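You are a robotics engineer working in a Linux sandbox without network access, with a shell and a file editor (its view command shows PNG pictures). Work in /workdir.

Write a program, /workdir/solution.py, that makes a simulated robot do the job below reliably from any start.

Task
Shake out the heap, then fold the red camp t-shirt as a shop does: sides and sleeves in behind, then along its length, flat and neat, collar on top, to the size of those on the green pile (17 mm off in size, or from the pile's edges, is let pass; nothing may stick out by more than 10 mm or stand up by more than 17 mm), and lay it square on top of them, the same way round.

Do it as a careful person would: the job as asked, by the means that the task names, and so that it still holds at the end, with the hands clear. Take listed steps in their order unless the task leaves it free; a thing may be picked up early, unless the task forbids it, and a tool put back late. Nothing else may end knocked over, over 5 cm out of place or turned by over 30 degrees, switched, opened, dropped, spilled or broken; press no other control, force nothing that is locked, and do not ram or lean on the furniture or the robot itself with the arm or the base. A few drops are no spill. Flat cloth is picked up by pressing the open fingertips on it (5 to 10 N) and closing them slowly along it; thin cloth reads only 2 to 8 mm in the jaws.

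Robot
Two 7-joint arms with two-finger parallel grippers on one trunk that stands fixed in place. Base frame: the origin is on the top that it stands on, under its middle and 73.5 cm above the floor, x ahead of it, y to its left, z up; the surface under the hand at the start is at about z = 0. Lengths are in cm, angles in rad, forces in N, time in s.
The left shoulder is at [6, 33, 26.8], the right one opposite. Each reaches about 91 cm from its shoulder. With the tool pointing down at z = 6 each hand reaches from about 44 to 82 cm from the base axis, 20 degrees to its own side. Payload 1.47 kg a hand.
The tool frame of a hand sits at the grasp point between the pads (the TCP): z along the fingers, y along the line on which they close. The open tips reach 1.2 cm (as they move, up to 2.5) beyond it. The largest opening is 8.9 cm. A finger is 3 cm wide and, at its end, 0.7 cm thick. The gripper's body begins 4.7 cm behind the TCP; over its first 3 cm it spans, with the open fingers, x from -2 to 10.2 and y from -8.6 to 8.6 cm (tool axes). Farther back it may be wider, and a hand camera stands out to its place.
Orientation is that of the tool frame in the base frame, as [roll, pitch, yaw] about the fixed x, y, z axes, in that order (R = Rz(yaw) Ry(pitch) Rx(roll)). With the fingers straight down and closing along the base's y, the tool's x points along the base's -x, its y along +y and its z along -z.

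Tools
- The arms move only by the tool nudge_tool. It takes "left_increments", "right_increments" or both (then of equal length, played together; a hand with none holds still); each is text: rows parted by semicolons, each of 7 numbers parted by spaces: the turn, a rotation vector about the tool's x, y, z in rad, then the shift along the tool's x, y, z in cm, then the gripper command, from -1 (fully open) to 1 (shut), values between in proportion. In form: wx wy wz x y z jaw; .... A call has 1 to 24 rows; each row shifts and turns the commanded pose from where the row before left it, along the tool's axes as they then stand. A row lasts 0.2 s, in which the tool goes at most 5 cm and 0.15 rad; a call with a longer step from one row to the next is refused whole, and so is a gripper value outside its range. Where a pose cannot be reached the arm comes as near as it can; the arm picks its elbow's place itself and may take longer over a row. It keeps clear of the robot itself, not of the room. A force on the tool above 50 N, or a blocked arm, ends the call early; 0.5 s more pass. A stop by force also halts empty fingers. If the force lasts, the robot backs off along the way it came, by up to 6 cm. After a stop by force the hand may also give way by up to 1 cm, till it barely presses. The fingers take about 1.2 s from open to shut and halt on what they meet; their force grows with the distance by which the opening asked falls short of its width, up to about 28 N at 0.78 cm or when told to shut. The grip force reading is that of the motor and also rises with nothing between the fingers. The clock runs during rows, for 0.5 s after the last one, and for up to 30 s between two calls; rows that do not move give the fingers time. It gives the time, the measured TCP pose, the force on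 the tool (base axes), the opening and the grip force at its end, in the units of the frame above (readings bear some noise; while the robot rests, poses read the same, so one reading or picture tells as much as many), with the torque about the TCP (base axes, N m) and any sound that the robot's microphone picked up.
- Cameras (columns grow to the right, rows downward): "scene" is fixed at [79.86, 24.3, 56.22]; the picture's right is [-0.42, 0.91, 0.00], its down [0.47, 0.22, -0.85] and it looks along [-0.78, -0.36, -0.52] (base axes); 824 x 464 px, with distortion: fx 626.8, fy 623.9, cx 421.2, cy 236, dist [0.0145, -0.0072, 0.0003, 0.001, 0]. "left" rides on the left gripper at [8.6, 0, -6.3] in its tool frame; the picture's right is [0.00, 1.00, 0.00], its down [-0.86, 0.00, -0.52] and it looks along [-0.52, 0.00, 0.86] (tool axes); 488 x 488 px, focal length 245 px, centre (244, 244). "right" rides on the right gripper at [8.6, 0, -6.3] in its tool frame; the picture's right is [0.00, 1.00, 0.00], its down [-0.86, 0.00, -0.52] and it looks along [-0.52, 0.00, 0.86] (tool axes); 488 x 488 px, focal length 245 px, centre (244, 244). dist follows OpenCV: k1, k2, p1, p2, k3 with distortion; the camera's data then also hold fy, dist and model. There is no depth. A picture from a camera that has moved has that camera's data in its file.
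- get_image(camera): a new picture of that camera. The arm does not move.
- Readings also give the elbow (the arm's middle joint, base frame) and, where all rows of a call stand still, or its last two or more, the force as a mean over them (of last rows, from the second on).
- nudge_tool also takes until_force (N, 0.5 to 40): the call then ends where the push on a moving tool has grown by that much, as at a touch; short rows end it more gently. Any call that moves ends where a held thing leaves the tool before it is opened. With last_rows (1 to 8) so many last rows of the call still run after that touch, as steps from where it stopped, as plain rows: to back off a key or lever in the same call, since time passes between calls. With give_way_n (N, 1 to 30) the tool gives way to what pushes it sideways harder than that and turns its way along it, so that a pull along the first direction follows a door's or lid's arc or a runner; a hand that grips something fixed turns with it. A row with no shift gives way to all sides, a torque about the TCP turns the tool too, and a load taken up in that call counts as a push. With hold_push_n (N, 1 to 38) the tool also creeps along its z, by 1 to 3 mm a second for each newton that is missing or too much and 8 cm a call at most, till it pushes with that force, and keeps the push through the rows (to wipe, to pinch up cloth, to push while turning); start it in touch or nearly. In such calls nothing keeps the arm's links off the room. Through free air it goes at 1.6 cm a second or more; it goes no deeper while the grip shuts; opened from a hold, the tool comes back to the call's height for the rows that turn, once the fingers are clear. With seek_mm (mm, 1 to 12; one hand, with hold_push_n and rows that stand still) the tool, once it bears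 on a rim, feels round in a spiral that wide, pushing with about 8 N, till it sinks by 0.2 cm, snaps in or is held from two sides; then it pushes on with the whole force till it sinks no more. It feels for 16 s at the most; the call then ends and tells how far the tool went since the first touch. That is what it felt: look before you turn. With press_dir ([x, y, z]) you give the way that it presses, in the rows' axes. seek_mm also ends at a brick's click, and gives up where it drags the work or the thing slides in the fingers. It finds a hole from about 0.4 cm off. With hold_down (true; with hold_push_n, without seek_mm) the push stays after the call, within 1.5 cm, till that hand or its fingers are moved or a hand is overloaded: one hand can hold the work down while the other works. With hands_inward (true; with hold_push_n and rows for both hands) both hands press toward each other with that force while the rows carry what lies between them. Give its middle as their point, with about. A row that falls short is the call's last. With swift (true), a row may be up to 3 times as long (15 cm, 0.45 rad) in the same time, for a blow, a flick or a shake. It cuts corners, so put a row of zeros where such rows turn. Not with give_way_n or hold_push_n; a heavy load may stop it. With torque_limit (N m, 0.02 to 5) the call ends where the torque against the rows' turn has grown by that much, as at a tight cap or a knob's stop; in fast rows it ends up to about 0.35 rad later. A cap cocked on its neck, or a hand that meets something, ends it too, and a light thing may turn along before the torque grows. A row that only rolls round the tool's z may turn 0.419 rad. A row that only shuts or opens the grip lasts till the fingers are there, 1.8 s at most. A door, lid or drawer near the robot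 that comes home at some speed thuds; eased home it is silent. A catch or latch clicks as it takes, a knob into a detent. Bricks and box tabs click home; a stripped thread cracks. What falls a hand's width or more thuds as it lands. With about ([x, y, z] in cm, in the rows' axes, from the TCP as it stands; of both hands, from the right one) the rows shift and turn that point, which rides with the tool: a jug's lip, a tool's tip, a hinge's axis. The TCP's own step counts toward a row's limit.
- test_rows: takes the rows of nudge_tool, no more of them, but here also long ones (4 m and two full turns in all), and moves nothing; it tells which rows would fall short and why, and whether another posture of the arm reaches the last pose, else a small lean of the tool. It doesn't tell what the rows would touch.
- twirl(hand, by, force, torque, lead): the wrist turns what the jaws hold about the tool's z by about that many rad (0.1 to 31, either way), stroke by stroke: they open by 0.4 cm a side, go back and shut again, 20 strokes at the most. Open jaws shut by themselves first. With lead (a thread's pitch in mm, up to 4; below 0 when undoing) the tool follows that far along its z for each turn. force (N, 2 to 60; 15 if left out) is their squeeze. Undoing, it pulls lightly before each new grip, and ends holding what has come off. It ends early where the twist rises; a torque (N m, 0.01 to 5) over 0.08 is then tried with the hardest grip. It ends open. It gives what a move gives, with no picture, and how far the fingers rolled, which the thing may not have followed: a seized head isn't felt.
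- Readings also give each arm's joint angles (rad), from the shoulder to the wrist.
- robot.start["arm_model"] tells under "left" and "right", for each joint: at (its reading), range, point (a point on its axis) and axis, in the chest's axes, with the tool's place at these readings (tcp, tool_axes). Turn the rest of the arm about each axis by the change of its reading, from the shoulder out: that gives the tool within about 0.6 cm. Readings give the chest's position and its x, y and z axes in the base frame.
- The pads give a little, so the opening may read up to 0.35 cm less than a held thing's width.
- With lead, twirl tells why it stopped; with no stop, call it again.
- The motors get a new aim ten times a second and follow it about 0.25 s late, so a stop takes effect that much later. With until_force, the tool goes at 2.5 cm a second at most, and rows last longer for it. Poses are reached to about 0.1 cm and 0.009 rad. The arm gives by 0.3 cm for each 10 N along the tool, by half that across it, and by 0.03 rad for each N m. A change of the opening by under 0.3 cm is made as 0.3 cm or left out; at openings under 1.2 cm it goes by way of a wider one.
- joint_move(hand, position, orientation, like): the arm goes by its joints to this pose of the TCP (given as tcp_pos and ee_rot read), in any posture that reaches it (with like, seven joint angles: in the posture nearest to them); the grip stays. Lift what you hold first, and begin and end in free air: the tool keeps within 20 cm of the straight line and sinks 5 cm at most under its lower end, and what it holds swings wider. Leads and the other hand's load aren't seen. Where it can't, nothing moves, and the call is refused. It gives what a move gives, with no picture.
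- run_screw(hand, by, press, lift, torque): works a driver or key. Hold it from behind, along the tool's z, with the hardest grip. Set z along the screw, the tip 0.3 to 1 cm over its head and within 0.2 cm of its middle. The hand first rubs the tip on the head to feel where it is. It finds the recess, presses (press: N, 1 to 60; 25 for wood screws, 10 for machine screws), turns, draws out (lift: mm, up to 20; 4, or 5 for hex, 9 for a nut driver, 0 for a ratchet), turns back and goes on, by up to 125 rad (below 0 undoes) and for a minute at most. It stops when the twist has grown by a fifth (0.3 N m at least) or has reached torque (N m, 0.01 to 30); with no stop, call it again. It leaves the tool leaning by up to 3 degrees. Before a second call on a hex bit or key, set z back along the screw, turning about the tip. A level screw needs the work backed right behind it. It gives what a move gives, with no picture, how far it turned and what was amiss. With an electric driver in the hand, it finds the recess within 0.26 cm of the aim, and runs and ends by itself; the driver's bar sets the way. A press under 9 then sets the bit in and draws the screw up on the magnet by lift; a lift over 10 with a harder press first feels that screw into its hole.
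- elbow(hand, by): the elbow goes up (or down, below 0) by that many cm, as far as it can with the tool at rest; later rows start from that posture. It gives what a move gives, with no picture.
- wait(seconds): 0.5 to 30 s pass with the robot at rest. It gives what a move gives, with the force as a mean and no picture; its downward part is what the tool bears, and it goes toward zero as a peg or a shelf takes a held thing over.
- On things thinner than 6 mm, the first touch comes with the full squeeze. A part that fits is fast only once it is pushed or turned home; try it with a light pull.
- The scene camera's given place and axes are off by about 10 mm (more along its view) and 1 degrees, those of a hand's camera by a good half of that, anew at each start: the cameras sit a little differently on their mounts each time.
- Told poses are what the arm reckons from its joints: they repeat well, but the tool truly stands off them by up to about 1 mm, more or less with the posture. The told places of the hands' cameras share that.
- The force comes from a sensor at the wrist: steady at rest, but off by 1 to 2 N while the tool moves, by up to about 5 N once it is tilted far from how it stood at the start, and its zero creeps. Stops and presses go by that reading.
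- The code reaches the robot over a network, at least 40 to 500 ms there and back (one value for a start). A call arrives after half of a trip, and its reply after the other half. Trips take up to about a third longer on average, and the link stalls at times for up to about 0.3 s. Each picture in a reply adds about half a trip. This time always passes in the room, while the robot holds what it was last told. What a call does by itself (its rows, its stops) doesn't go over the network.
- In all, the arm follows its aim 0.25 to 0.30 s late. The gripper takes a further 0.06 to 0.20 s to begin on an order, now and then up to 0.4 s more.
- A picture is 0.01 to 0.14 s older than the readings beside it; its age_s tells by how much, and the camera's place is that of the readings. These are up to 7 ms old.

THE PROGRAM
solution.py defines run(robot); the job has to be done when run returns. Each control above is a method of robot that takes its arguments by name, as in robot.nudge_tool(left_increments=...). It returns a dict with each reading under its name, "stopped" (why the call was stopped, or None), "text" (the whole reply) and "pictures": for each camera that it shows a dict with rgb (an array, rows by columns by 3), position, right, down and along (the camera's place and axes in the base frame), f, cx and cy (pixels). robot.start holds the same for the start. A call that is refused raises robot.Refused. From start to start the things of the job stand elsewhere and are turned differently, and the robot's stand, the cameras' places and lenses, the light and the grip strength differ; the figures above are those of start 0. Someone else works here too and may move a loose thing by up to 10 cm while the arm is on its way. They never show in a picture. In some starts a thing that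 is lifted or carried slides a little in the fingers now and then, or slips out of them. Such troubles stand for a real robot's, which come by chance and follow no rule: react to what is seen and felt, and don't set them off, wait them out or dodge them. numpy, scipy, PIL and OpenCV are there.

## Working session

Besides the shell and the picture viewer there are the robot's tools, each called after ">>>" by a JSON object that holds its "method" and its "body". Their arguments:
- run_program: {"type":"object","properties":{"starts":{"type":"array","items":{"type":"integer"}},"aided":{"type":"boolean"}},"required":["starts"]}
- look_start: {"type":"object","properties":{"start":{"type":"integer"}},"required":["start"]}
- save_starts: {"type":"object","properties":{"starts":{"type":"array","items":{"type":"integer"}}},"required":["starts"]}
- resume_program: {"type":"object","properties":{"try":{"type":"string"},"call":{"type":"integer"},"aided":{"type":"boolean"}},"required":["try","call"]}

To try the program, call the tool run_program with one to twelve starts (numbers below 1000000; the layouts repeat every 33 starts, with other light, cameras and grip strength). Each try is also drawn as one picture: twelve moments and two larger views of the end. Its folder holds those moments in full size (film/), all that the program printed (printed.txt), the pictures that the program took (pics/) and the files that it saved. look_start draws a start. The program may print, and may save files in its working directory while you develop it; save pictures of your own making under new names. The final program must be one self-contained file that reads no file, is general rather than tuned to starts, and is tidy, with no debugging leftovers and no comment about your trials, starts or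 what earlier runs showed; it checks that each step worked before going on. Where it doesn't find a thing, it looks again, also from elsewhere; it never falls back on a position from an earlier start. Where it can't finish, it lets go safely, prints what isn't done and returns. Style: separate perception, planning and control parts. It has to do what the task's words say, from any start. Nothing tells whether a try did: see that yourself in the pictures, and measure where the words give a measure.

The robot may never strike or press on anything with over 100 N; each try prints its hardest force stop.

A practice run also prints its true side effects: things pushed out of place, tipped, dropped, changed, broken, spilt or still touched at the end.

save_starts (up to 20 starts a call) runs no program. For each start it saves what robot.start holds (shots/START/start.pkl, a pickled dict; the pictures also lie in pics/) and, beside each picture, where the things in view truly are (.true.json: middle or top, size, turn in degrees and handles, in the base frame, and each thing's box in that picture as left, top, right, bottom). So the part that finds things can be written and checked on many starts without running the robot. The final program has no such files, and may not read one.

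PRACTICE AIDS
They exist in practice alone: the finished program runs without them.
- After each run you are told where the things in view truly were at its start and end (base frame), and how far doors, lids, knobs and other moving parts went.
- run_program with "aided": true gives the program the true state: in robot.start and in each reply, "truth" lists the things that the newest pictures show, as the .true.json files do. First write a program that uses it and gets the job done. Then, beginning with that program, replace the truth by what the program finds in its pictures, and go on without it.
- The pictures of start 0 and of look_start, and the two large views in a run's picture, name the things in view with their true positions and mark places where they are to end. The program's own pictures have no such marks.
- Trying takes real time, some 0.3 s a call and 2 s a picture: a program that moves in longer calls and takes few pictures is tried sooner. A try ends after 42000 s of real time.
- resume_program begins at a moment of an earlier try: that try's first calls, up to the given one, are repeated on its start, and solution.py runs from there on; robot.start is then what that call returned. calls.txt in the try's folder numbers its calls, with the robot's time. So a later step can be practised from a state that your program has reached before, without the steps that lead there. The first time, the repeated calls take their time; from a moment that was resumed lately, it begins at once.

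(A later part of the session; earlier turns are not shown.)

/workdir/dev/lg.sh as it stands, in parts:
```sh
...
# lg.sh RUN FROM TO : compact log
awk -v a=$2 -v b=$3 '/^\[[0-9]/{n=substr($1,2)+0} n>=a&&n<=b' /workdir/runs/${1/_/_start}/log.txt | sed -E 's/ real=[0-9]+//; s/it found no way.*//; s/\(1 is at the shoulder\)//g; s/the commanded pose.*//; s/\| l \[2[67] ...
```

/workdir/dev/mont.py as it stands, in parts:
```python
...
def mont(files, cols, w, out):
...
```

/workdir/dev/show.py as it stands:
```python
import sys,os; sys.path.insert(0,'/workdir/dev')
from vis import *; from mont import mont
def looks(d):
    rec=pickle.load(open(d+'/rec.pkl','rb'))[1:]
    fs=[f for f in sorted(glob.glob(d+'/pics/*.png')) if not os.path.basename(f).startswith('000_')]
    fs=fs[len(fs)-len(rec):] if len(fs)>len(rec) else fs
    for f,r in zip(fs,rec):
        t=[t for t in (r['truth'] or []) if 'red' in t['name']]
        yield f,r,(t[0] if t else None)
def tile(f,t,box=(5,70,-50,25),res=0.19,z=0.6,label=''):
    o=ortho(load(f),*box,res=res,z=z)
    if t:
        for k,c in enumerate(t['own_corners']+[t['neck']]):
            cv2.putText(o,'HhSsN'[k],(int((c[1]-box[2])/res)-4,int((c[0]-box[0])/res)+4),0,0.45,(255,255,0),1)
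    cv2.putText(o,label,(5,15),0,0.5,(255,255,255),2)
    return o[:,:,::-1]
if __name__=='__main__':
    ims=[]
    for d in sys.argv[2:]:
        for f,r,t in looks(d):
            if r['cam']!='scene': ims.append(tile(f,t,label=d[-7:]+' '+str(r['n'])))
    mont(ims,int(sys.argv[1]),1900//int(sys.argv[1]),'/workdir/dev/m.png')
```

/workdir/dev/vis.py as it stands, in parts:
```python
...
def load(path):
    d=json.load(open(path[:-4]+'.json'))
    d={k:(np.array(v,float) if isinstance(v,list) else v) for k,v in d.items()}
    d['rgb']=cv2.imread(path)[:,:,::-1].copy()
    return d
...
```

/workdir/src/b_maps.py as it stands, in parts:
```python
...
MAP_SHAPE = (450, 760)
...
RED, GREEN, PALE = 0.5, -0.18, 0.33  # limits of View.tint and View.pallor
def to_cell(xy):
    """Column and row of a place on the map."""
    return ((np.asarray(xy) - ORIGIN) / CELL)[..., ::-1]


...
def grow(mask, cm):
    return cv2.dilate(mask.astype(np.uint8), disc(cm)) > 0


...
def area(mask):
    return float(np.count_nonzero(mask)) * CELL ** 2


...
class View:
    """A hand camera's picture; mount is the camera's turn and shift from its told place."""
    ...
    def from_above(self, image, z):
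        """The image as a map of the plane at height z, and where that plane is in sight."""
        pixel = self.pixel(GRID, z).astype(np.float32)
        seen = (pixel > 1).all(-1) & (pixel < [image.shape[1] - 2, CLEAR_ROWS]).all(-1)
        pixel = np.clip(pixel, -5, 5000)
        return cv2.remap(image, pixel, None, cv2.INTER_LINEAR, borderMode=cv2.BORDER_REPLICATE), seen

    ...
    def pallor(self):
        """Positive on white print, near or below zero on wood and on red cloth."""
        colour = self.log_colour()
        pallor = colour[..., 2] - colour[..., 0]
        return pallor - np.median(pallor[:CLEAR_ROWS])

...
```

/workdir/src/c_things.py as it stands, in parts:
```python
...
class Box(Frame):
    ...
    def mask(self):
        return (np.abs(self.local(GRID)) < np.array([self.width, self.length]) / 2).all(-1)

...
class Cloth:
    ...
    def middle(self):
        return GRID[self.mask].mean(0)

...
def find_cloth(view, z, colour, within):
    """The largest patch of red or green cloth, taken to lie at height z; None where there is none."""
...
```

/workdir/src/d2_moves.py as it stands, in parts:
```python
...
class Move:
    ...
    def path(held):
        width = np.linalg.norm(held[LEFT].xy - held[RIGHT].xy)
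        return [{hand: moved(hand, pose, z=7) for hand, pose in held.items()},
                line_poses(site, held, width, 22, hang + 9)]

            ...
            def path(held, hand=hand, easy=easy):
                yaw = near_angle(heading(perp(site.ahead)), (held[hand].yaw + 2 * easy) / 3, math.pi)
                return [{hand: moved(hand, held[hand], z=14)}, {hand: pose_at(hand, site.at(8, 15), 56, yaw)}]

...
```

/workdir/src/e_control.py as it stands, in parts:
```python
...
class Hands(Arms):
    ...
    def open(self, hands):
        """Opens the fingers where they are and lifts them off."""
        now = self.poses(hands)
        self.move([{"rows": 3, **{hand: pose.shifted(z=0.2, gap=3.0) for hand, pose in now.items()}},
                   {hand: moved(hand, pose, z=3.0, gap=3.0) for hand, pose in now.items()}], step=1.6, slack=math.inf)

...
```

```bash
cd /workdir/dev && cat > dbg.py <<'E'
import sys; sys.path.insert(0,'/workdir/dev')
from sh import *
d='/workdir/runs/'+sys.argv[1]; ns=[int(x) for x in sys.argv[2:]]
rec=pickle.load(open(d+'/rec.pkl','rb')); N=rec[0]['notes']; T=np.unpackbits(N['table']).reshape(MAP_SHAPE)>0
ims=[]
for f,r,t in looks(d):
    if r['n'] in ns:
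        v=View(r['cam'],load(f),N['mounts'][r['cam']]); c=find_cloth(v,0.6,'red',grow(T,6))
        rgb,seen=v.from_above(v.rgb,0.6); pal,_=v.from_above(v.pallor(),0.6)
        m=to_cell(c.middle()).astype(int); sl=(slice(max(m[1]-150,0),m[1]+150),slice(max(m[0]-170,0),m[0]+170))
        a=rgb[:,:,::-1].copy(); cs,_=cv2.findContours(c.mask.astype(np.uint8),cv2.RETR_LIST,1); cv2.drawContours(a,cs,-1,(0,255,0),1)
        cs,_=cv2.findContours(T.astype(np.uint8),cv2.RETR_LIST,1); cv2.drawContours(a,cs,-1,(255,0,0),1)
        b=cv2.cvtColor(np.clip(pal*200+100,0,255).astype(np.uint8),cv2.COLOR_GRAY2BGR); b[pal>PALE]=(255,255,0)
        ims+=[cv2.resize(v.rgb[:,:,::-1],(600,600)),cv2.resize(a[sl],(600,600)),cv2.resize(b[sl],(600,600))]
        print(r['n'],area(c.printed),np.percentile(pal[c.mask],[50,90,95,99]))
mont(ims,3,600,'/workdir/dev/m.png')
E
python3 dbg.py 041_start150 380 436
```

```text
380 0.0 [-0.1718051  -0.13415827 -0.1180821  -0.04604298]
436 0.0 [-0.17877254 -0.13977228 -0.1213429  -0.03171916]
```

View /workdir/dev/m.png

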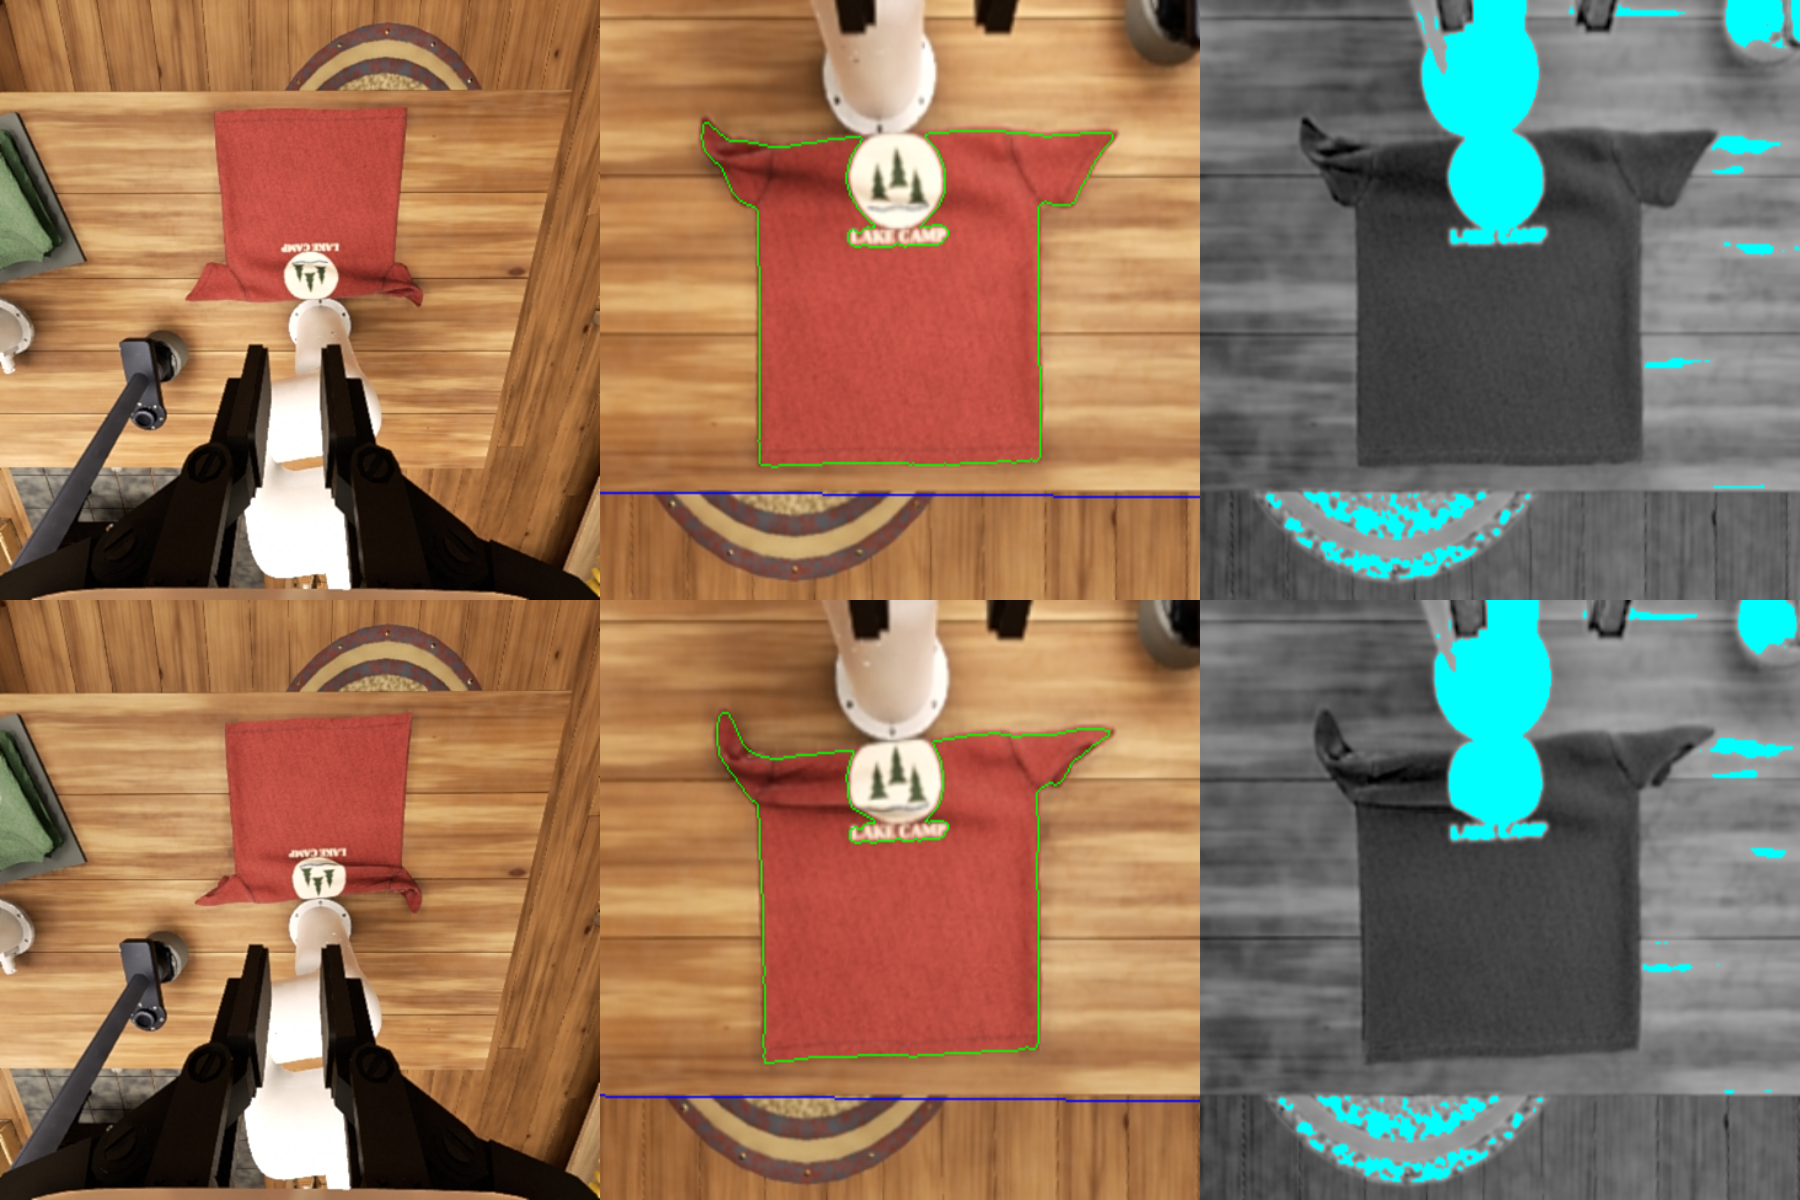

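```bash
cd /workdir && cat dev/sites.py; python3 dev/sites.py 4 12 18 25 31 30 2 20 21
```

```text
import sys,time; sys.path.insert(0,'/workdir/dev')
from sh import *
exec("".join(open(f'/workdir/src/{n}.py').read() for n in ('d0_pose','d1_sites')))
L=pickle.load(open('/workdir/dev/layouts.pkl','rb')); ims=[]
for n in map(int,sys.argv[1:]):
    l=L[n]; T=np.unpackbits(l['table']).reshape(MAP_SHAPE)>0; B=Box(l["pile"][0],-l["pile"][1],*l["pile"][2:]); t=time.time(); R=Room(T,B); a,f=R.airing_site(),R.folding_site()
    print(n,a.centre,round(math.degrees(heading(a.ahead))),f.centre,round(math.degrees(heading(f.ahead))),round(time.time()-t,1))
    im=np.zeros(MAP_SHAPE+(3,),np.uint8); im[T]=(90,140,180); im[R.to_pile<0]=(60,160,60); im[R.to_robot<0]=255
    for F,pts,c in ((a,mirrored([[26,-1],[18,31]]),(255,0,0)),(f,OUTLINE-[0,2],(0,0,255))):
        cv2.polylines(im,[to_cell(np.array([F.at(*p) for p in pts])).round().astype(np.int32)],True,c,3)
    cv2.putText(im,str(n),(600,430),0,1.8,(0,255,255),3); ims.append(im)
mont(ims,4,470,'/workdir/dev/m.png')
4 [13.  6.] -28 [23.  9.] -40 0.6
12 [ 15. -32.] 0 [ 21. -24.] 4 0.6
18 [ 14. -29.] 0 [18. -7.] 0 0.6
25 [ 15. -29.] 0 [ 22. -11.] 0 0.6
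31 [14. -7.] 24 [20. -2.] -44 0.6
30 [ 17. -27.] 0 [16.  0.] -16 0.6
2 [ 17. -21.] 8 [16. -1.] 0 0.6
20 [ 17. -27.] 0 [17. -2.] -4 0.6
21 [ 16. -28.] 0 [18. -2.] -8 0.6
```

View /workdir/dev/m.png

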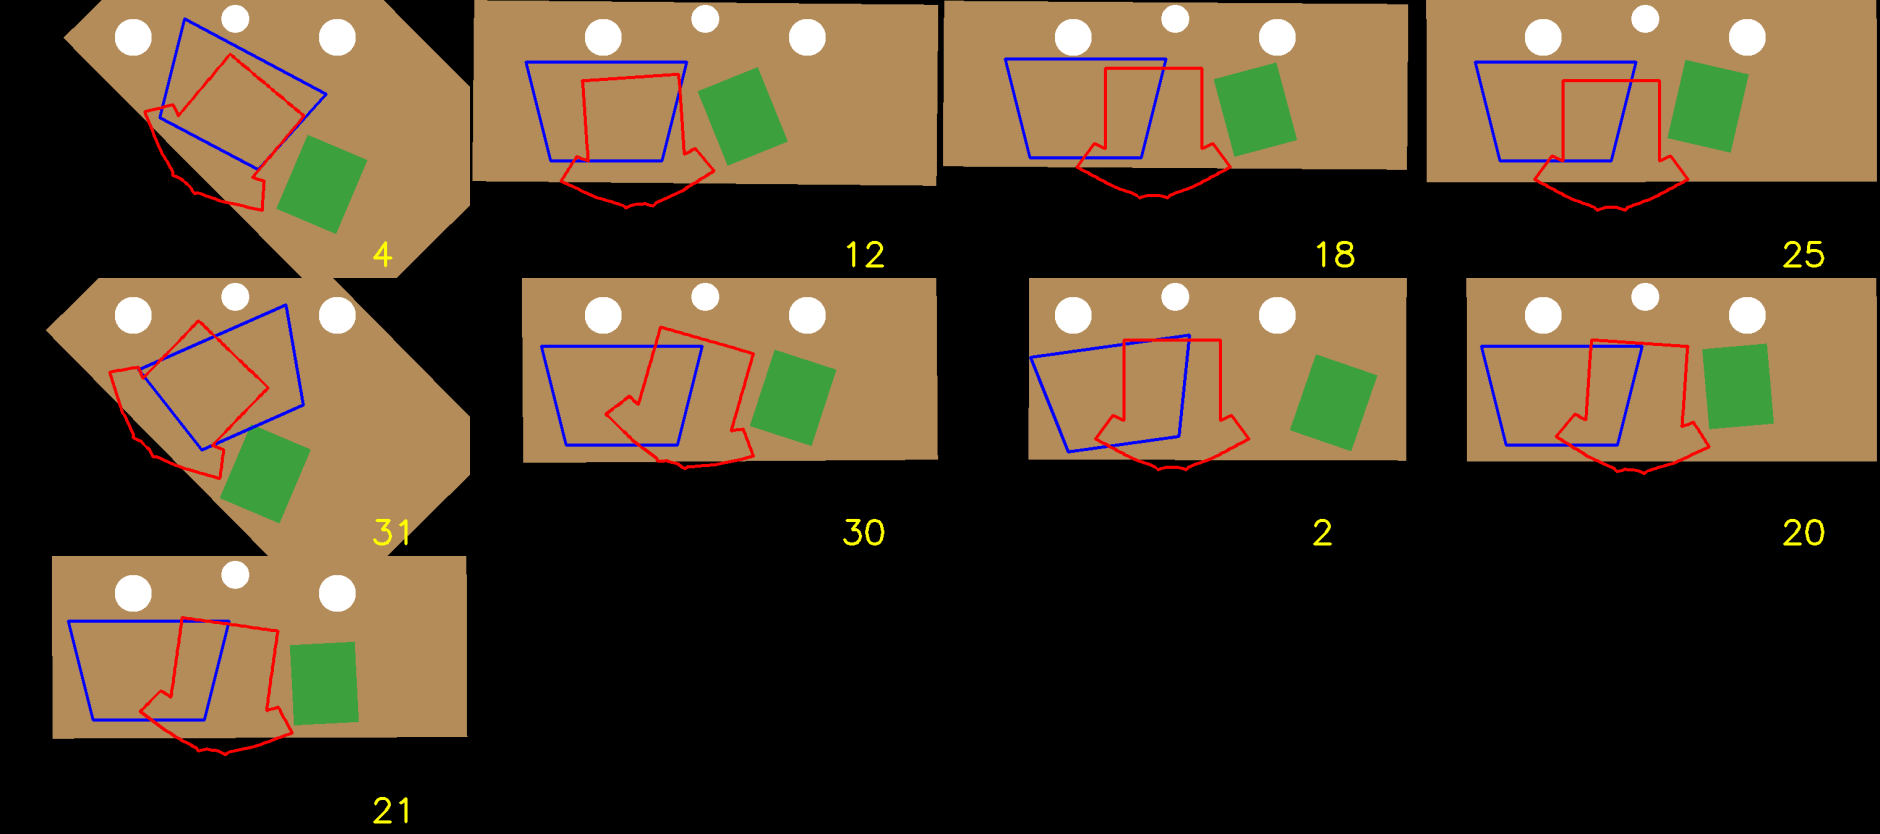

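```bash
cd /workdir && python3 dev/st.py 041_144 041_157 041_136 041_150 041_163
```

```text
(no output)
```

View /workdir/dev/m.png

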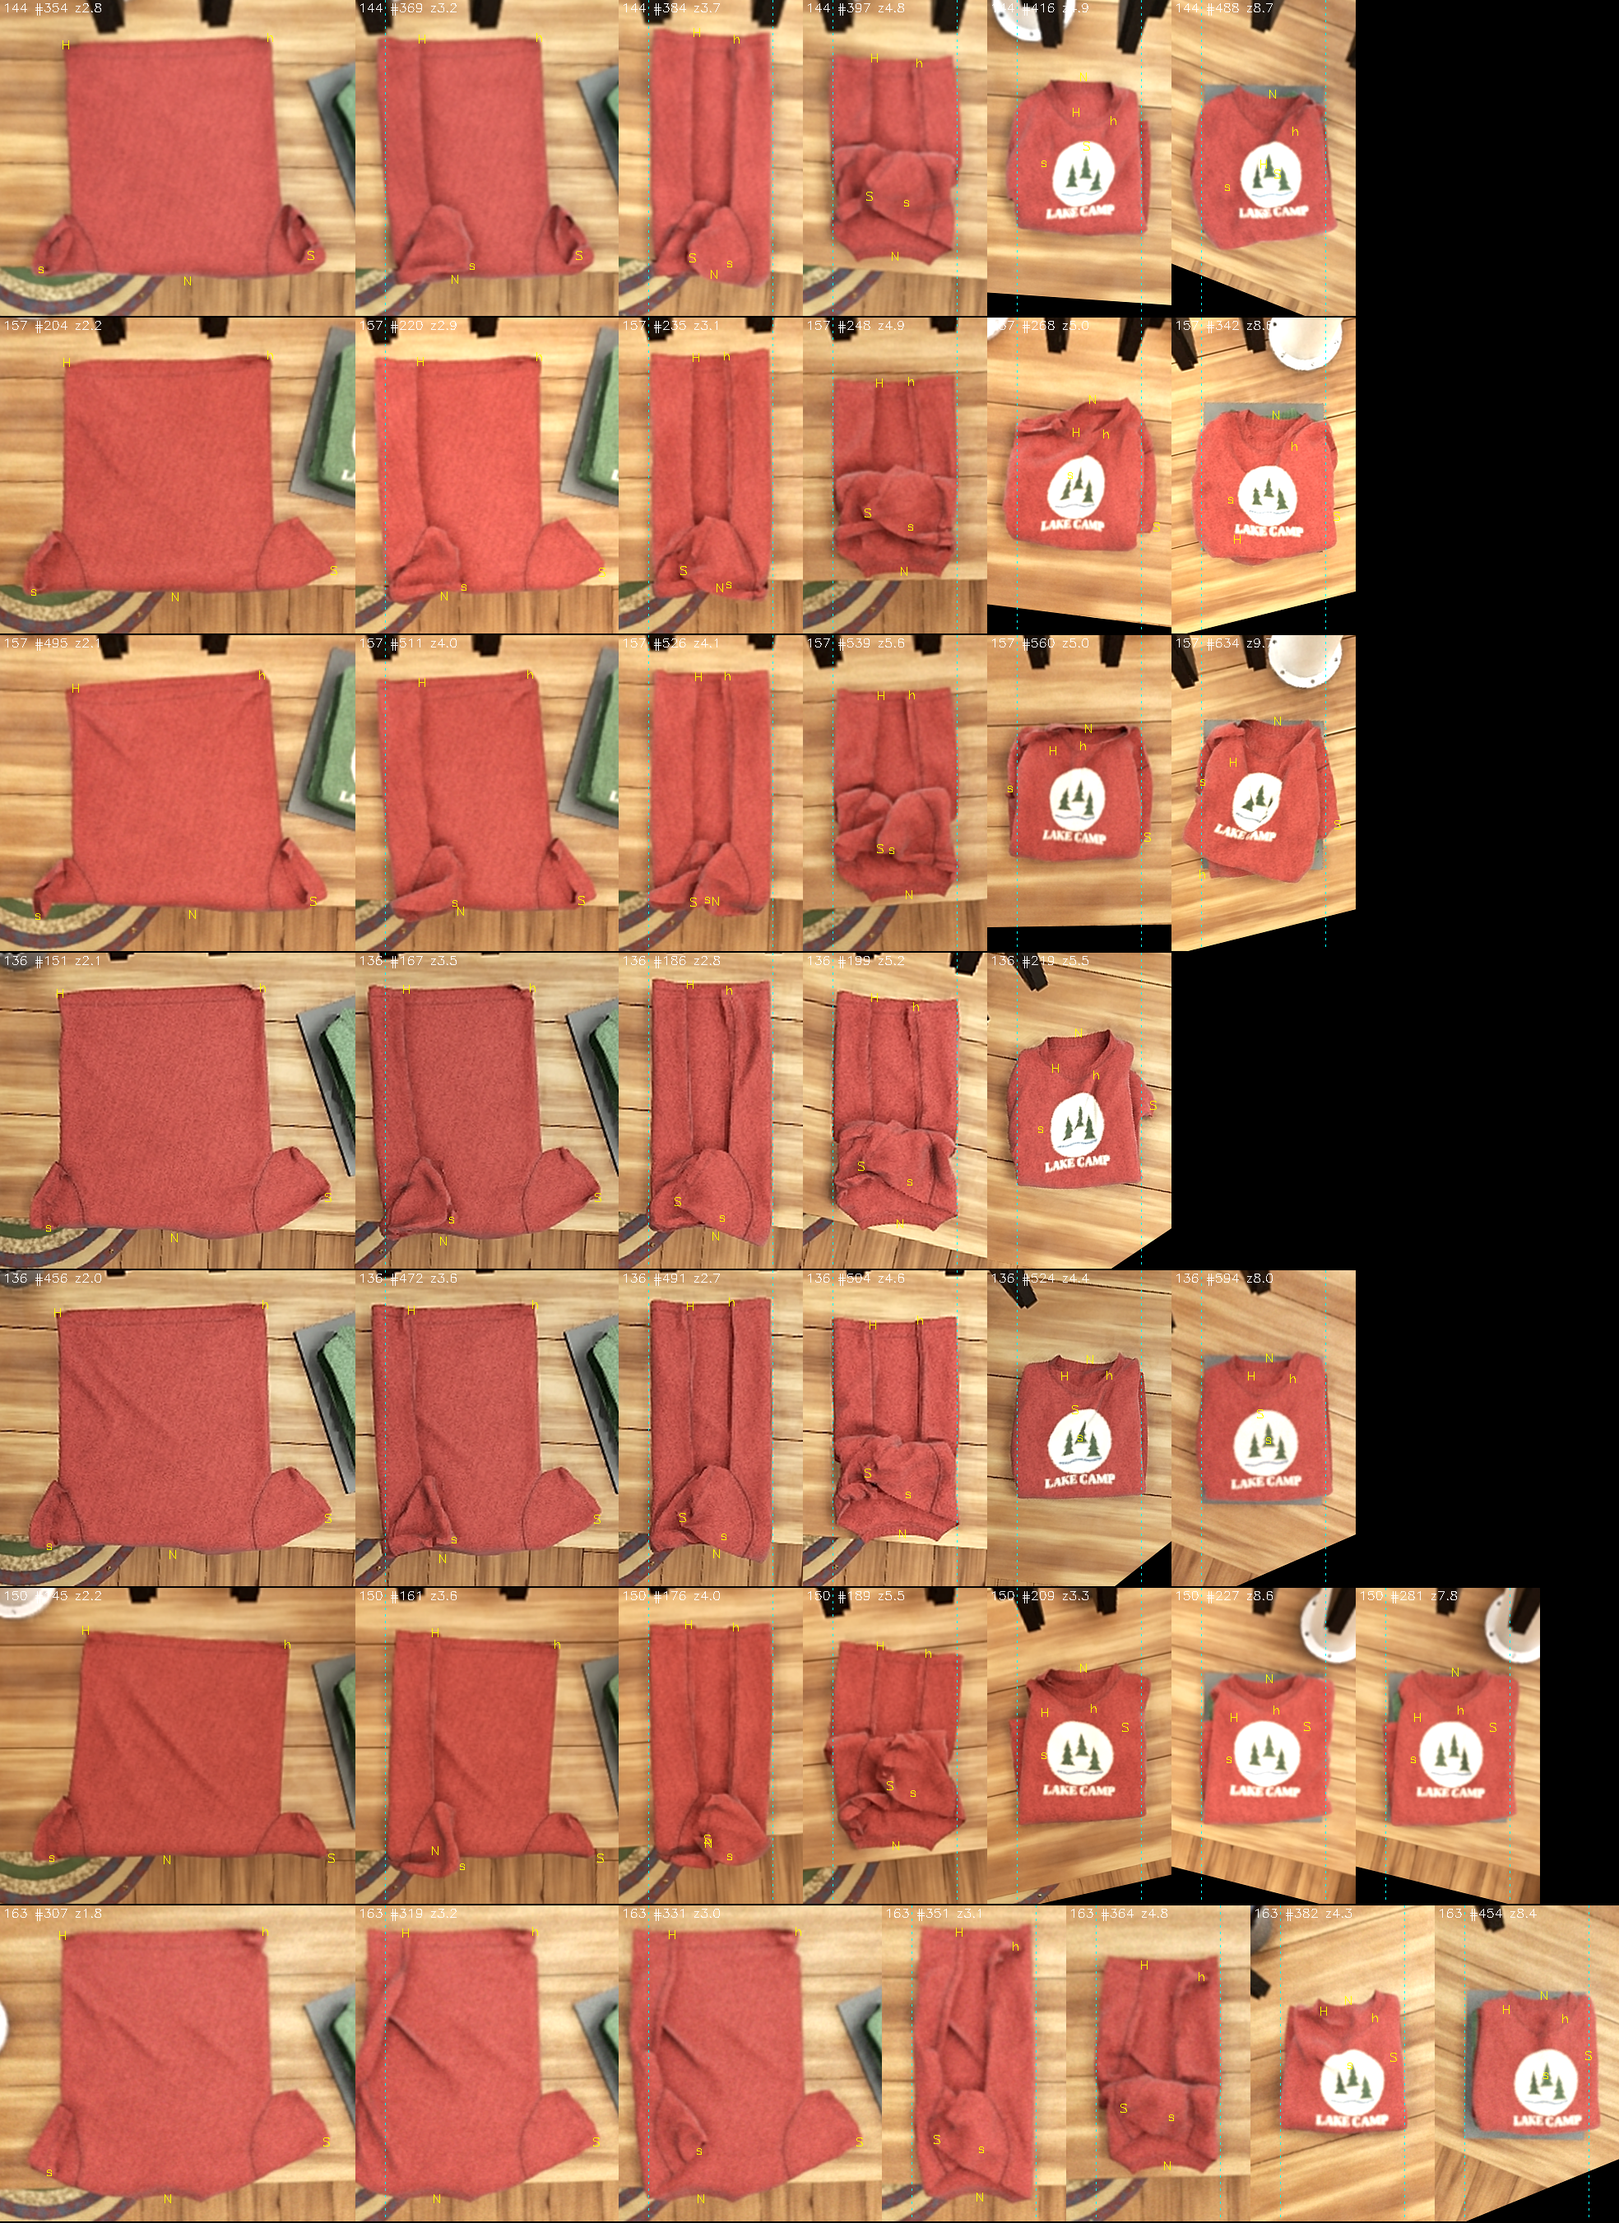

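```bash
cd /workdir && ls -t dev | head -50; cat mk.sh; cat dev/mock.py; ls dev/probe* 2>/dev/null
```

```text
m.png
dbg.py
air.py
st.py
cap.py
wrap.py
fb.py
lf.py
pe.py
pk.py
mock.py
side.py
fs.py
dr.py
sl.py
held.py
hw.py
ev.sh
gr.py
cost.py
reg.py
geo.py
lg.sh
res.py
mkres.py
hm.py
spy.py
ed.py
j1.py
db.py
sv.py
sites.py
feas.py
layouts.pkl
mkl.py
s2.py
lay.py
m2.png
h1.py
h0.py
tf.py
fit.py
sh.py
g1.py
gl.py
tq.py
survey.pkl
tp.py
lib.py
r1.py
#!/bin/bash
cd /workdir; cat src/a_head.py src/b_maps.py src/c_things.py src/d*.py src/e*.py $(ls src/f*.py 2>/dev/null) "$@" > solution.py && python3 -m py_compile solution.py && date
import sys,pickle; sys.path.insert(0,'/workdir')
import solution as S; from solution import *
L=pickle.load(open('/workdir/dev/layouts.pkl','rb')); l=L[int(sys.argv[1])]
class Mock:
    class Refused(Exception): pass
    def __init__(s):
        s.start=pickle.load(open('/workdir/shots/8/start.pkl','rb')); s.rep={k:v for k,v in s.start.items()}; s.t=0
    def nudge_tool(s,**k):
        r=dict(s.rep); r['stopped']=None; r['text']=''; r['t']=s.t
        for h in HANDS:
            if h+'_increments' not in k: continue
            R=Rotation.from_euler('xyz',r[h+'_ee_rot']).as_matrix(); p=np.array(r[h+'_tcp_pos'],float); j=list(r[h+'_joint angles']); rows=k[h+'_increments'].split(';'); assert len(rows)<=24
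            for row in rows:
                v=np.array(row.split(),float); m=3 if k.get('swift') else 1
                assert np.linalg.norm(v[3:6])<=5*m and np.linalg.norm(v[:3])<=.15*m,(row,k)
                a=heading(p[:2]-SHOULDER[h]); p=p+R@v[3:6]; R=R@Rotation.from_rotvec(v[:3]).as_matrix(); j[6]+=SIDE[h]*(-v[2]-(heading(p[:2]-SHOULDER[h])-a))
            r[h+'_tcp_pos']=list(p); r[h+'_ee_rot']=Rotation.from_matrix(R).as_euler('xyz'); r[h+'_joint angles']=j; r[h+'_finger_gap']=max(0.3,(1-v[6])/2*8.9)
        s.t+=len(rows)*.2+.7; s.rep=r
        f=sys._getframe(1); n=[]
        while f: n.append(f.f_code.co_name); f=f.f_back
        if '-v' in sys.argv: print(f"{s.t:.0f}",'/'.join(n[1:4][::-1]),len(rows),*[(np.round(r[h+'_tcp_pos']).tolist(),round(r[h+'_joint angles'][6],1)) for h in HANDS])
        return r
    def joint_move(s,hand,position,orientation,like):
        r=dict(s.rep); r['stopped']=None; r['text']=''; s.t+=3; r['t']=s.t
        r[hand+'_tcp_pos']=position; r[hand+'_ee_rot']=orientation; r[hand+'_joint angles']=like; s.rep=r
        if '-v' in sys.argv: print(f"{s.t:.0f} swing",hand,np.round(position),round(like[6],1))
        return r
    def elbow(s,hand,by): return s.rep
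    def wait(s,seconds): return s.rep
    def test_rows(s,**k): return {}
    def get_image(s,camera): return {"pictures":{camera:s.start['pictures'][camera]}}
def poly(F,pts,white=None):
    m=np.zeros(MAP_SHAPE,np.uint8); cv2.fillPoly(m,[to_cell(np.array([F.at(*p) for p in pts])).round().astype(np.int32)],1)
    return Cloth(m>0,distance_map(F.at(*white))<4 if white else m>9,True)
P=Box(l["pile"][0],-l["pile"][1],*l["pile"][2:]); rect=lambda w,a,b:[[w,a],[w,b],[-w,b],[-w,a]]
def survey(s):
    s.table=np.unpackbits(l['table']).reshape(MAP_SHAPE)>0; s.mounts={h:np.zeros(6) for h in HANDS}; s.places={"red":np.array([40,-5.]),"green":P.centre}
    for leg in SURVEY: s.hands.travel(leg)
Job.survey=survey; cnt={}
def fc(view,z,colour,within):
    f=sys._getframe(1); n=[]
    while f:
        n.append(f.f_code.co_name)
        if 'self' in f.f_locals and isinstance(f.f_locals['self'],Job): J=f.f_locals['self']; loc=f.f_locals if f.f_code.co_name=='fold_parts' else locals().get('loc',{})
        f=f.f_back
    if colour=='green' and 'inspect' in n: return None
    if colour=='green': return poly(P,rect(9,-10.8,10.8),(0,4))
    A,F=J.airing,J.folding
    if 'trail' in n or 'take_far_tip' in n: return poly(A,[[18,15],[0,22],[-28,15],[0,8]])
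    if 'air' in n:
        cnt['o']=cnt.get('o',0)+1
        if cnt['o']>2: return poly(Frame(A.at(0,31),-A.ahead),OUTLINE,(0,20))
    if 'take_sleeves' in n or 'open_out' in n: return poly(A,[[24,-1],[-25,-1],[-16,29],[8,22]])
    if 'take_hem' in n: return poly(Frame(A.at(0,31),-A.ahead),OUTLINE)
    if 'inspect' in n or 'check_landing' in n: return poly(P,rect(9.3,-11,11),(0,4))
    if 'packet' in n: return poly(F,rect(9.3,-4,18.3),(0,12))
    if 'strip' in n:
        c=poly(F,rect(9.3,-2,40)); return replace(c,mask=c.mask&J.table)
    if 'smooth_out' in n:
        cnt['p']=cnt.get('p',0)+1
        if cnt['p']<=2: return poly(F,np.clip(OUTLINE,[-21.5,-9],[21.5,99])-[0,2])
    if loc.get('side')==LEFT: return poly(F,np.clip(OUTLINE,[-9.3,-9],[99,99])-[0,2])
    return poly(F,OUTLINE-[0,2])
S.find_cloth=fc; S.ATTEMPTS=2
run(Mock())
```

```bash
cd /workdir/dev && for t in 157 144 150 136; do echo == $t; grep -n -E 'take_hem/carry|drape/carry|fold_parts/carry|REFUSED|fall|short' ../runs/041_start$t/log.txt | sed -E 's/ real=[0-9]+//; s/F\[[^]]*\] //g' | awk '/take_hem/{f=1} f' | head -14 | cut -c1-220; done
```

```text
== 157
179:[176] take_hem/carry t=368.1 | l [41.8,2.9,51.1] g0.32 e55 j0.0,-0.8 | r [43.9,-24.3,51.2] g0.36 e56 j0.5,1.7 
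182:[179] drape/carry t=376.8 | l [50.1,4.2,31.1] g0.32 e56 j-0.1,-0.9 | r [52.3,-23.8,31.2] g0.36 e56 j0.5,1.7 
183:[180] drape/carry t=382.0 | l [19.9,1.5,3.4] g0.32 e56 j0.3,-0.4 | r [22.1,-25.3,3.5] g0.36 e53 j-0.6,2.3 
215:[210] fold_parts/carry t=431.8 | l [21.8,-15.2,3.9] g0.21 e52 j0.7,0.8 | r [50.1,-9.2,4.0] g0.32 e50 j0.1,0.8 
232:[226] fold_parts/carry t=458.1 | l [50.1,-15.6,4.1] g0.29 e37 j0.0,1.0 | r [21.6,-9.1,4.2] g0.25 e56 j-0.5,0.0 
392:[378] drape/carry t=719.8 | l [14.9,-5.3,3.3] g0.4 e55 j0.3,-0.2 | r [14.9,-52.7,3.4] g0.29 e55 j-0.3,0.6 
417:[403] drape/carry t=771.4 | l [15.0,-6.6,3.3] g0.4 e55 j0.2,-0.2 | r [15.0,-51.7,3.3] g0.4 e55 j-0.3,0.6 
444:[430] drape/carry t=827.8 | l [14.9,-7.6,3.3] g0.4 e55 j0.2,-0.2 | r [15.0,-50.5,3.4] g0.36 e51 j-0.9,-2.1 
462:[448] drape/carry t=866.1 | l [14.9,-7.9,3.4] g0.4 e54 j0.1,-0.2 | r [15.1,-50.3,3.4] g0.72 e47 j-1.2,1.2 
482:[468] take_hem/carry t=901.9 | l [42.1,2.6,51.0] g0.29 e55 j0.0,-0.8 | r [43.9,-23.7,51.1] g0.32 e56 j0.5,1.7 
485:[471] drape/carry t=909.7 | l [50.0,4.2,31.1] g0.29 e56 j0.0,-0.9 | r [52.3,-23.7,31.2] g0.32 e56 j0.4,1.7 
486:[472] drape/carry t=914.1 | l [19.9,1.4,3.4] g0.29 e56 j0.3,-0.3 | r [22.2,-25.4,3.3] g0.32 e53 j-0.6,2.3 
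517:[501] fold_parts/carry t=962.2 | l [22.5,-15.0,4.0] g0.25 e52 j0.5,1.0 | r [49.4,-6.3,4.2] g0.21 e50 j0.1,0.8 
534:[517] fold_parts/carry t=990.1 | l [51.4,-10.3,4.0] g0.32 e40 j0.1,1.0 | r [22.0,-9.3,4.1] g0.25 e56 j-0.6,-0.2 
== 144
328:[327] take_hem/carry t=702.7 | l [41.7,-9.0,50.9] g0.36 e54 j0.1,-0.6 | r [43.8,-35.6,51.1] g0.36 e56 j0.2,1.4 
331:[330] drape/carry t=710.2 | l [49.9,-7.7,30.9] g0.36 e54 j0.1,-0.7 | r [52.3,-35.9,31.1] g0.36 e56 j0.2,1.4 
332:[331] drape/carry t=714.1 | l [20.1,-10.5,3.1] g0.36 e53 j0.2,-0.2 | r [22.3,-37.6,3.3] g0.36 e54 j-0.5,1.5 
359:[-] REFUSED joint_move travel/swing left [22, -39, 18] it found no way there; nothing moved
360:[-] REFUSED joint_move travel/swing left [22, -39, 18] it found no way there; nothing moved
361:[-] REFUSED joint_move travel/swing left [22, -39, 18] it found no way there; nothing moved
362:[-] REFUSED joint_move travel/swing left [22, -39, 18] it found no way there; nothing moved
363:[-] REFUSED joint_move travel/swing left [22, -39, 18] it found no way there; nothing moved
364:[-] REFUSED joint_move travel/swing left [22, -39, 18] it found no way there; nothing moved
365:[-] REFUSED joint_move travel/swing left [22, -39, 18] it found no way there; nothing moved
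366:[-] REFUSED joint_move travel/swing left [22, -39, 18] it found no way there; nothing moved
367:[-] REFUSED joint_move travel/swing left [22, -39, 18] it found no way there; nothing moved
372:[360] fold_parts/carry t=761.3 | l [23.3,-26.4,3.8] g0.2 e48 j0.3,1.4 | r [49.7,-19.8,4.2] g0.29 e53 j0.1,0.6 
388:[375] fold_parts/carry t=783.4 | l [50.4,-22.5,4.1] g0.36 e37 j-0.0,1.1 | r [21.7,-20.4,4.2] g0.4 e55 j-0.3,-0.2 
== 150
118:[118] take_hem/carry t=238.3 | l [39.9,6.5,51.2] g0.32 e56 j-0.0,-0.9 | r [39.9,-20.4,51.0] g0.4 e57 j0.2,-1.3 
121:[121] drape/carry t=245.2 | l [47.6,7.0,30.5] g0.32 e56 j-0.1,-1.0 | r [47.6,-21.0,30.3] g0.4 e57 j0.2,-1.3 
122:[122] drape/carry t=249.2 | l [18.1,6.3,3.2] g0.32 e56 j0.3,-0.5 | r [18.2,-20.2,3.3] g0.4 e53 j-0.6,-0.4 
153:[151] fold_parts/carry t=292.1 | l [18.3,-10.0,3.9] g0.23 e51 j1.2,0.0 | r [47.4,-8.2,4.2] g0.32 e51 j0.1,0.9 
170:[167] fold_parts/carry t=315.6 | l [45.7,-11.5,4.0] g0.23 e43 j0.1,1.0 | r [18.7,-3.8,4.2] g0.29 e57 j-0.5,-0.3 
196:[192] test take/can_reach r (row 11: the arm would meet the robot's body; short by 2.1 cm and 0.017 rad; another posture of the arm reache
330:[319] drape/carry t=567.7 | l [13.9,-6.6,3.3] g0.4 e55 j0.1,-0.2 | r [14.1,-51.8,3.3] g0.43 e50 j-1.1,-2.1 
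356:[345] drape/carry t=621.0 | l [14.0,-5.7,3.2] g0.49 e55 j0.2,-0.1 | r [14.0,-52.0,3.3] g0.4 e55 j-0.3,0.6 
384:[373] drape/carry t=677.4 | l [14.0,-6.4,3.3] g0.43 e55 j0.2,-0.1 | r [14.0,-51.7,3.4] g0.49 e53 j-0.8,-2.3 
411:[400] drape/carry t=733.6 | l [13.9,-7.3,3.2] g0.32 e55 j0.2,-0.1 | r [14.0,-50.7,3.5] g0.43 e50 j-1.0,-2.1 
439:[428] drape/carry t=791.0 | l [13.9,-8.7,3.3] g0.52 e54 j0.2,-0.1 | r [14.1,-49.7,3.4] g0.36 e50 j-1.0,-2.1 
444:[433] look/travel t=796.2 | l [10.9,-8.7,16.9] g2.0 e56 j0.3,-0.1 | r [11.1,-49.8,18.5] g1.96 e43 j-0.4,-2.5  left hand out of reach, approached as far as the arm can: row 3 (row 3: the arm would meet the other arm; 
467:[456] drape/carry t=849.2 | l [13.8,-8.1,3.3] g0.4 e54 j0.2,-0.1 | r [14.0,-50.2,3.4] g0.4 e52 j-0.9,-2.2 
472:[461] look/travel t=854.2 | l [10.9,-8.1,18.2] g1.96 e56 j0.3,-0.2 | r [11.0,-50.3,18.6] g2.0 e44 j-0.4,-2.5  left hand out of reach, approached as far as the arm can: row 3 (row 3: the arm would meet the other arm; 
== 136
124:[124] take_hem/carry t=266.7 | l [48.5,5.5,51.0] g0.3 e54 j0.1,1.5 | r [31.3,-15.4,51.2] g0.42 e56 j-0.3,-0.1 
127:[127] drape/carry t=274.9 | l [54.8,0.4,31.1] g0.3 e55 j0.1,1.5 | r [37.3,-21.4,31.2] g0.42 e54 j-0.5,-0.2 
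128:[128] drape/carry t=278.5 | l [31.6,19.1,3.4] g0.3 e57 j0.1,1.3 | r [14.4,-1.5,3.3] g0.42 e56 j-0.0,0.4 
159:[157] fold_parts/carry t=331.1 | l [20.4,6.0,4.1] g0.19 e56 j-0.3,-0.7 | r [45.2,-8.9,4.2] g0.34 e49 j0.8,1.7 
172:[-] REFUSED joint_move travel/swing left [60, 9, 18] it found no way there; nothing moved
173:[-] REFUSED joint_move travel/swing left [60, 9, 18] it found no way there; nothing moved
174:[-] REFUSED joint_move travel/swing left [60, 9, 18] it found no way there; nothing moved
175:[-] REFUSED joint_move travel/swing left [60, 9, 18] it found no way there; nothing moved
176:[-] REFUSED joint_move travel/swing left [60, 9, 18] it found no way there; nothing moved
177:[-] REFUSED joint_move travel/swing left [60, 9, 18] it found no way there; nothing moved
178:[-] REFUSED joint_move travel/swing left [60, 9, 18] it found no way there; nothing moved
179:[-] REFUSED joint_move travel/swing left [60, 9, 18] it found no way there; nothing moved
180:[-] REFUSED joint_move travel/swing left [60, 9, 18] it found no way there; nothing moved
181:[-] REFUSED joint_move travel/swing left [60, 9, 18] it found no way there; nothing moved
```

```bash
cd /workdir && cat dev/feas.py; cat dev/mkl.py | head -30; ls runs | cut -d_ -f1 | uniq -c | tail -15
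```

```text
def flat_cloth(F,pts=OUTLINE):
    m=np.zeros(MAP_SHAPE,np.uint8); cv2.fillPoly(m,[to_cell(np.array([F.at(*p) for p in pts])).round().astype(np.int32)],1); return Cloth(m>0,m>9,True)
def run(robot):
    A=Arms(robot); f=open("log.txt","w"); key=round(robot.start["left_tcp_pos"][0],1)
    th={41.6:0,36.5:-20,44.6:20,38.0:-40}[key]
    A.move([SURVEY[0]],slack=9)
    def why(legs):
        track=A.track([{h:l[h] for h in HANDS if h in l} for l in legs],200.,1.6); r=robot.test_rows(**A.increments(track,0,24))
        return [k[0]+v[v.find("("):][:60] for k,v in r.items() if "fall short" in k]
    for x in (8,12,16,20,24):
        for y in (-20,-15,-10,-5,0):
            F=Frame(np.array([x,y],float),direction(rad(th))); c=flat_cloth(F); S=Spread(F.centre,np.array([perp(F.ahead),F.ahead]))
            A.move([{RIGHT:view_pose((*F.at(0,21),58),rad(th)-math.pi),LEFT:parked(LEFT,3.5)}],slack=50)
            out=[]; notes=[]
            for side in (RIGHT,LEFT):
                res=[why(m.preview()) for m in side_folds(c,S,side,9.2,0)]; out.append("".join("." if r else "Y" for r in res)); notes+=res[-2:] if all(res) else []
            strip=Box(F.at(0,21),F.ahead,18.6,42); c=flat_cloth(F,mirrored([[9.3,0],[9.3,39.6],[4.5,42]])); s=""
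            for m in length_folds(c,strip,22.3,0):
                r=why(m.preview()); s+="." if r else "Y"
                if not r: break
            out.append(s.ljust(10)); notes+=[r] if r else []
            pk=Box(F.at(0,8),F.ahead,18.6,22.3); c=Cloth(pk.mask(),None,True); m=next(transfers(c,pk,pk,0)); r=why(m.preview()[:5]); out.append("." if r else "Y")
            r2=why([{h:pose_at(h,F.at(SIDE[h]*14,a),z,near_angle(rad(90+th),easy_yaw(h,F.at(SIDE[h]*14,15)),math.pi)) for h in HANDS} for a,z in ((25,46),(44,43),(4.8,3),(1.8,0.8),(-1,0.8),(-2,10))]); out.append("." if r2 else "Y")
            print(th,x,y,*out,"|",notes,r,r2,file=f,flush=True)
from sh import *
S=pickle.load(open('/workdir/dev/survey.pkl','rb')); L={}
for d in sorted(glob.glob('/workdir/runs/02[45]_*'))+['/workdir/'+k for k in S]:
    if d.endswith('025_start22'): continue
    n=int(d.split('start')[-1]); rec=pickle.load(open(d+'/rec.pkl','rb'))
    if d[9:] in S: M,T=S[d[9:]]
    else: M=rec[0]['notes']['mounts']; T=np.unpackbits(rec[0]['notes']['table']).reshape(MAP_SHAPE)>0
    for r in rec:
        for t in r.get('truth') or []:
            if 'green' in t['name'] and t['centre'][2]>3: P=t
            if 'red' in t['name']: H=t
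    L[n]=dict(table=np.packbits(T),pile=(np.array(P['centre'][:2]),direction(rad(P['yaw']+90)),18.9,22.9),heap=H['centre'][:2],mounts=M)
    if d[9:] not in S:
        v=[v for v,r,t in views(d)][-1]; B=find_pile(v,T)
        print(n,B and ((B.centre-L[n]['pile'][0]).round(1),round(math.degrees(heading(B.up))%360-P['yaw']-90,1),round(B.width,1),round(B.length,1)))
pickle.dump(L,open('/workdir/dev/layouts.pkl','wb'))
ims=[]
for n,l in sorted(L.items()):
    if f'runs/011_start{n}' in S: continue
    T=np.unpackbits(l['table']).reshape(MAP_SHAPE)>0; im=np.zeros(MAP_SHAPE+(3,),np.uint8); im[T]=(90,140,180); B=Box(*l['pile']); im[B.mask()]=(60,160,60)
    cv2.line(im,tuple(to_cell(B.centre).astype(int)),tuple(to_cell(B.at(0,11)).astype(int)),(255,255,255),3)
    for h in HANDS:
        for r in (6,18.5,72.5): cv2.circle(im,tuple(to_cell(SHOULDER[h]).astype(int)),int(r/CELL),(255,255,255),1)
    cv2.circle(im,tuple(to_cell(l['heap']).astype(int)),45,(40,40,200),2); cv2.putText(im,str(n),(600,430),0,1.8,(0,255,255),3); ims.append(im)
mont(ims,5,380,'/workdir/dev/m.png')
      4 026
     12 028
      1 029
      1 030
     12 031
     12 032
      1 033
      1 034
     12 035
     12 036
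     12 037
     12 038
      2 039
      2 040
     12 041
```

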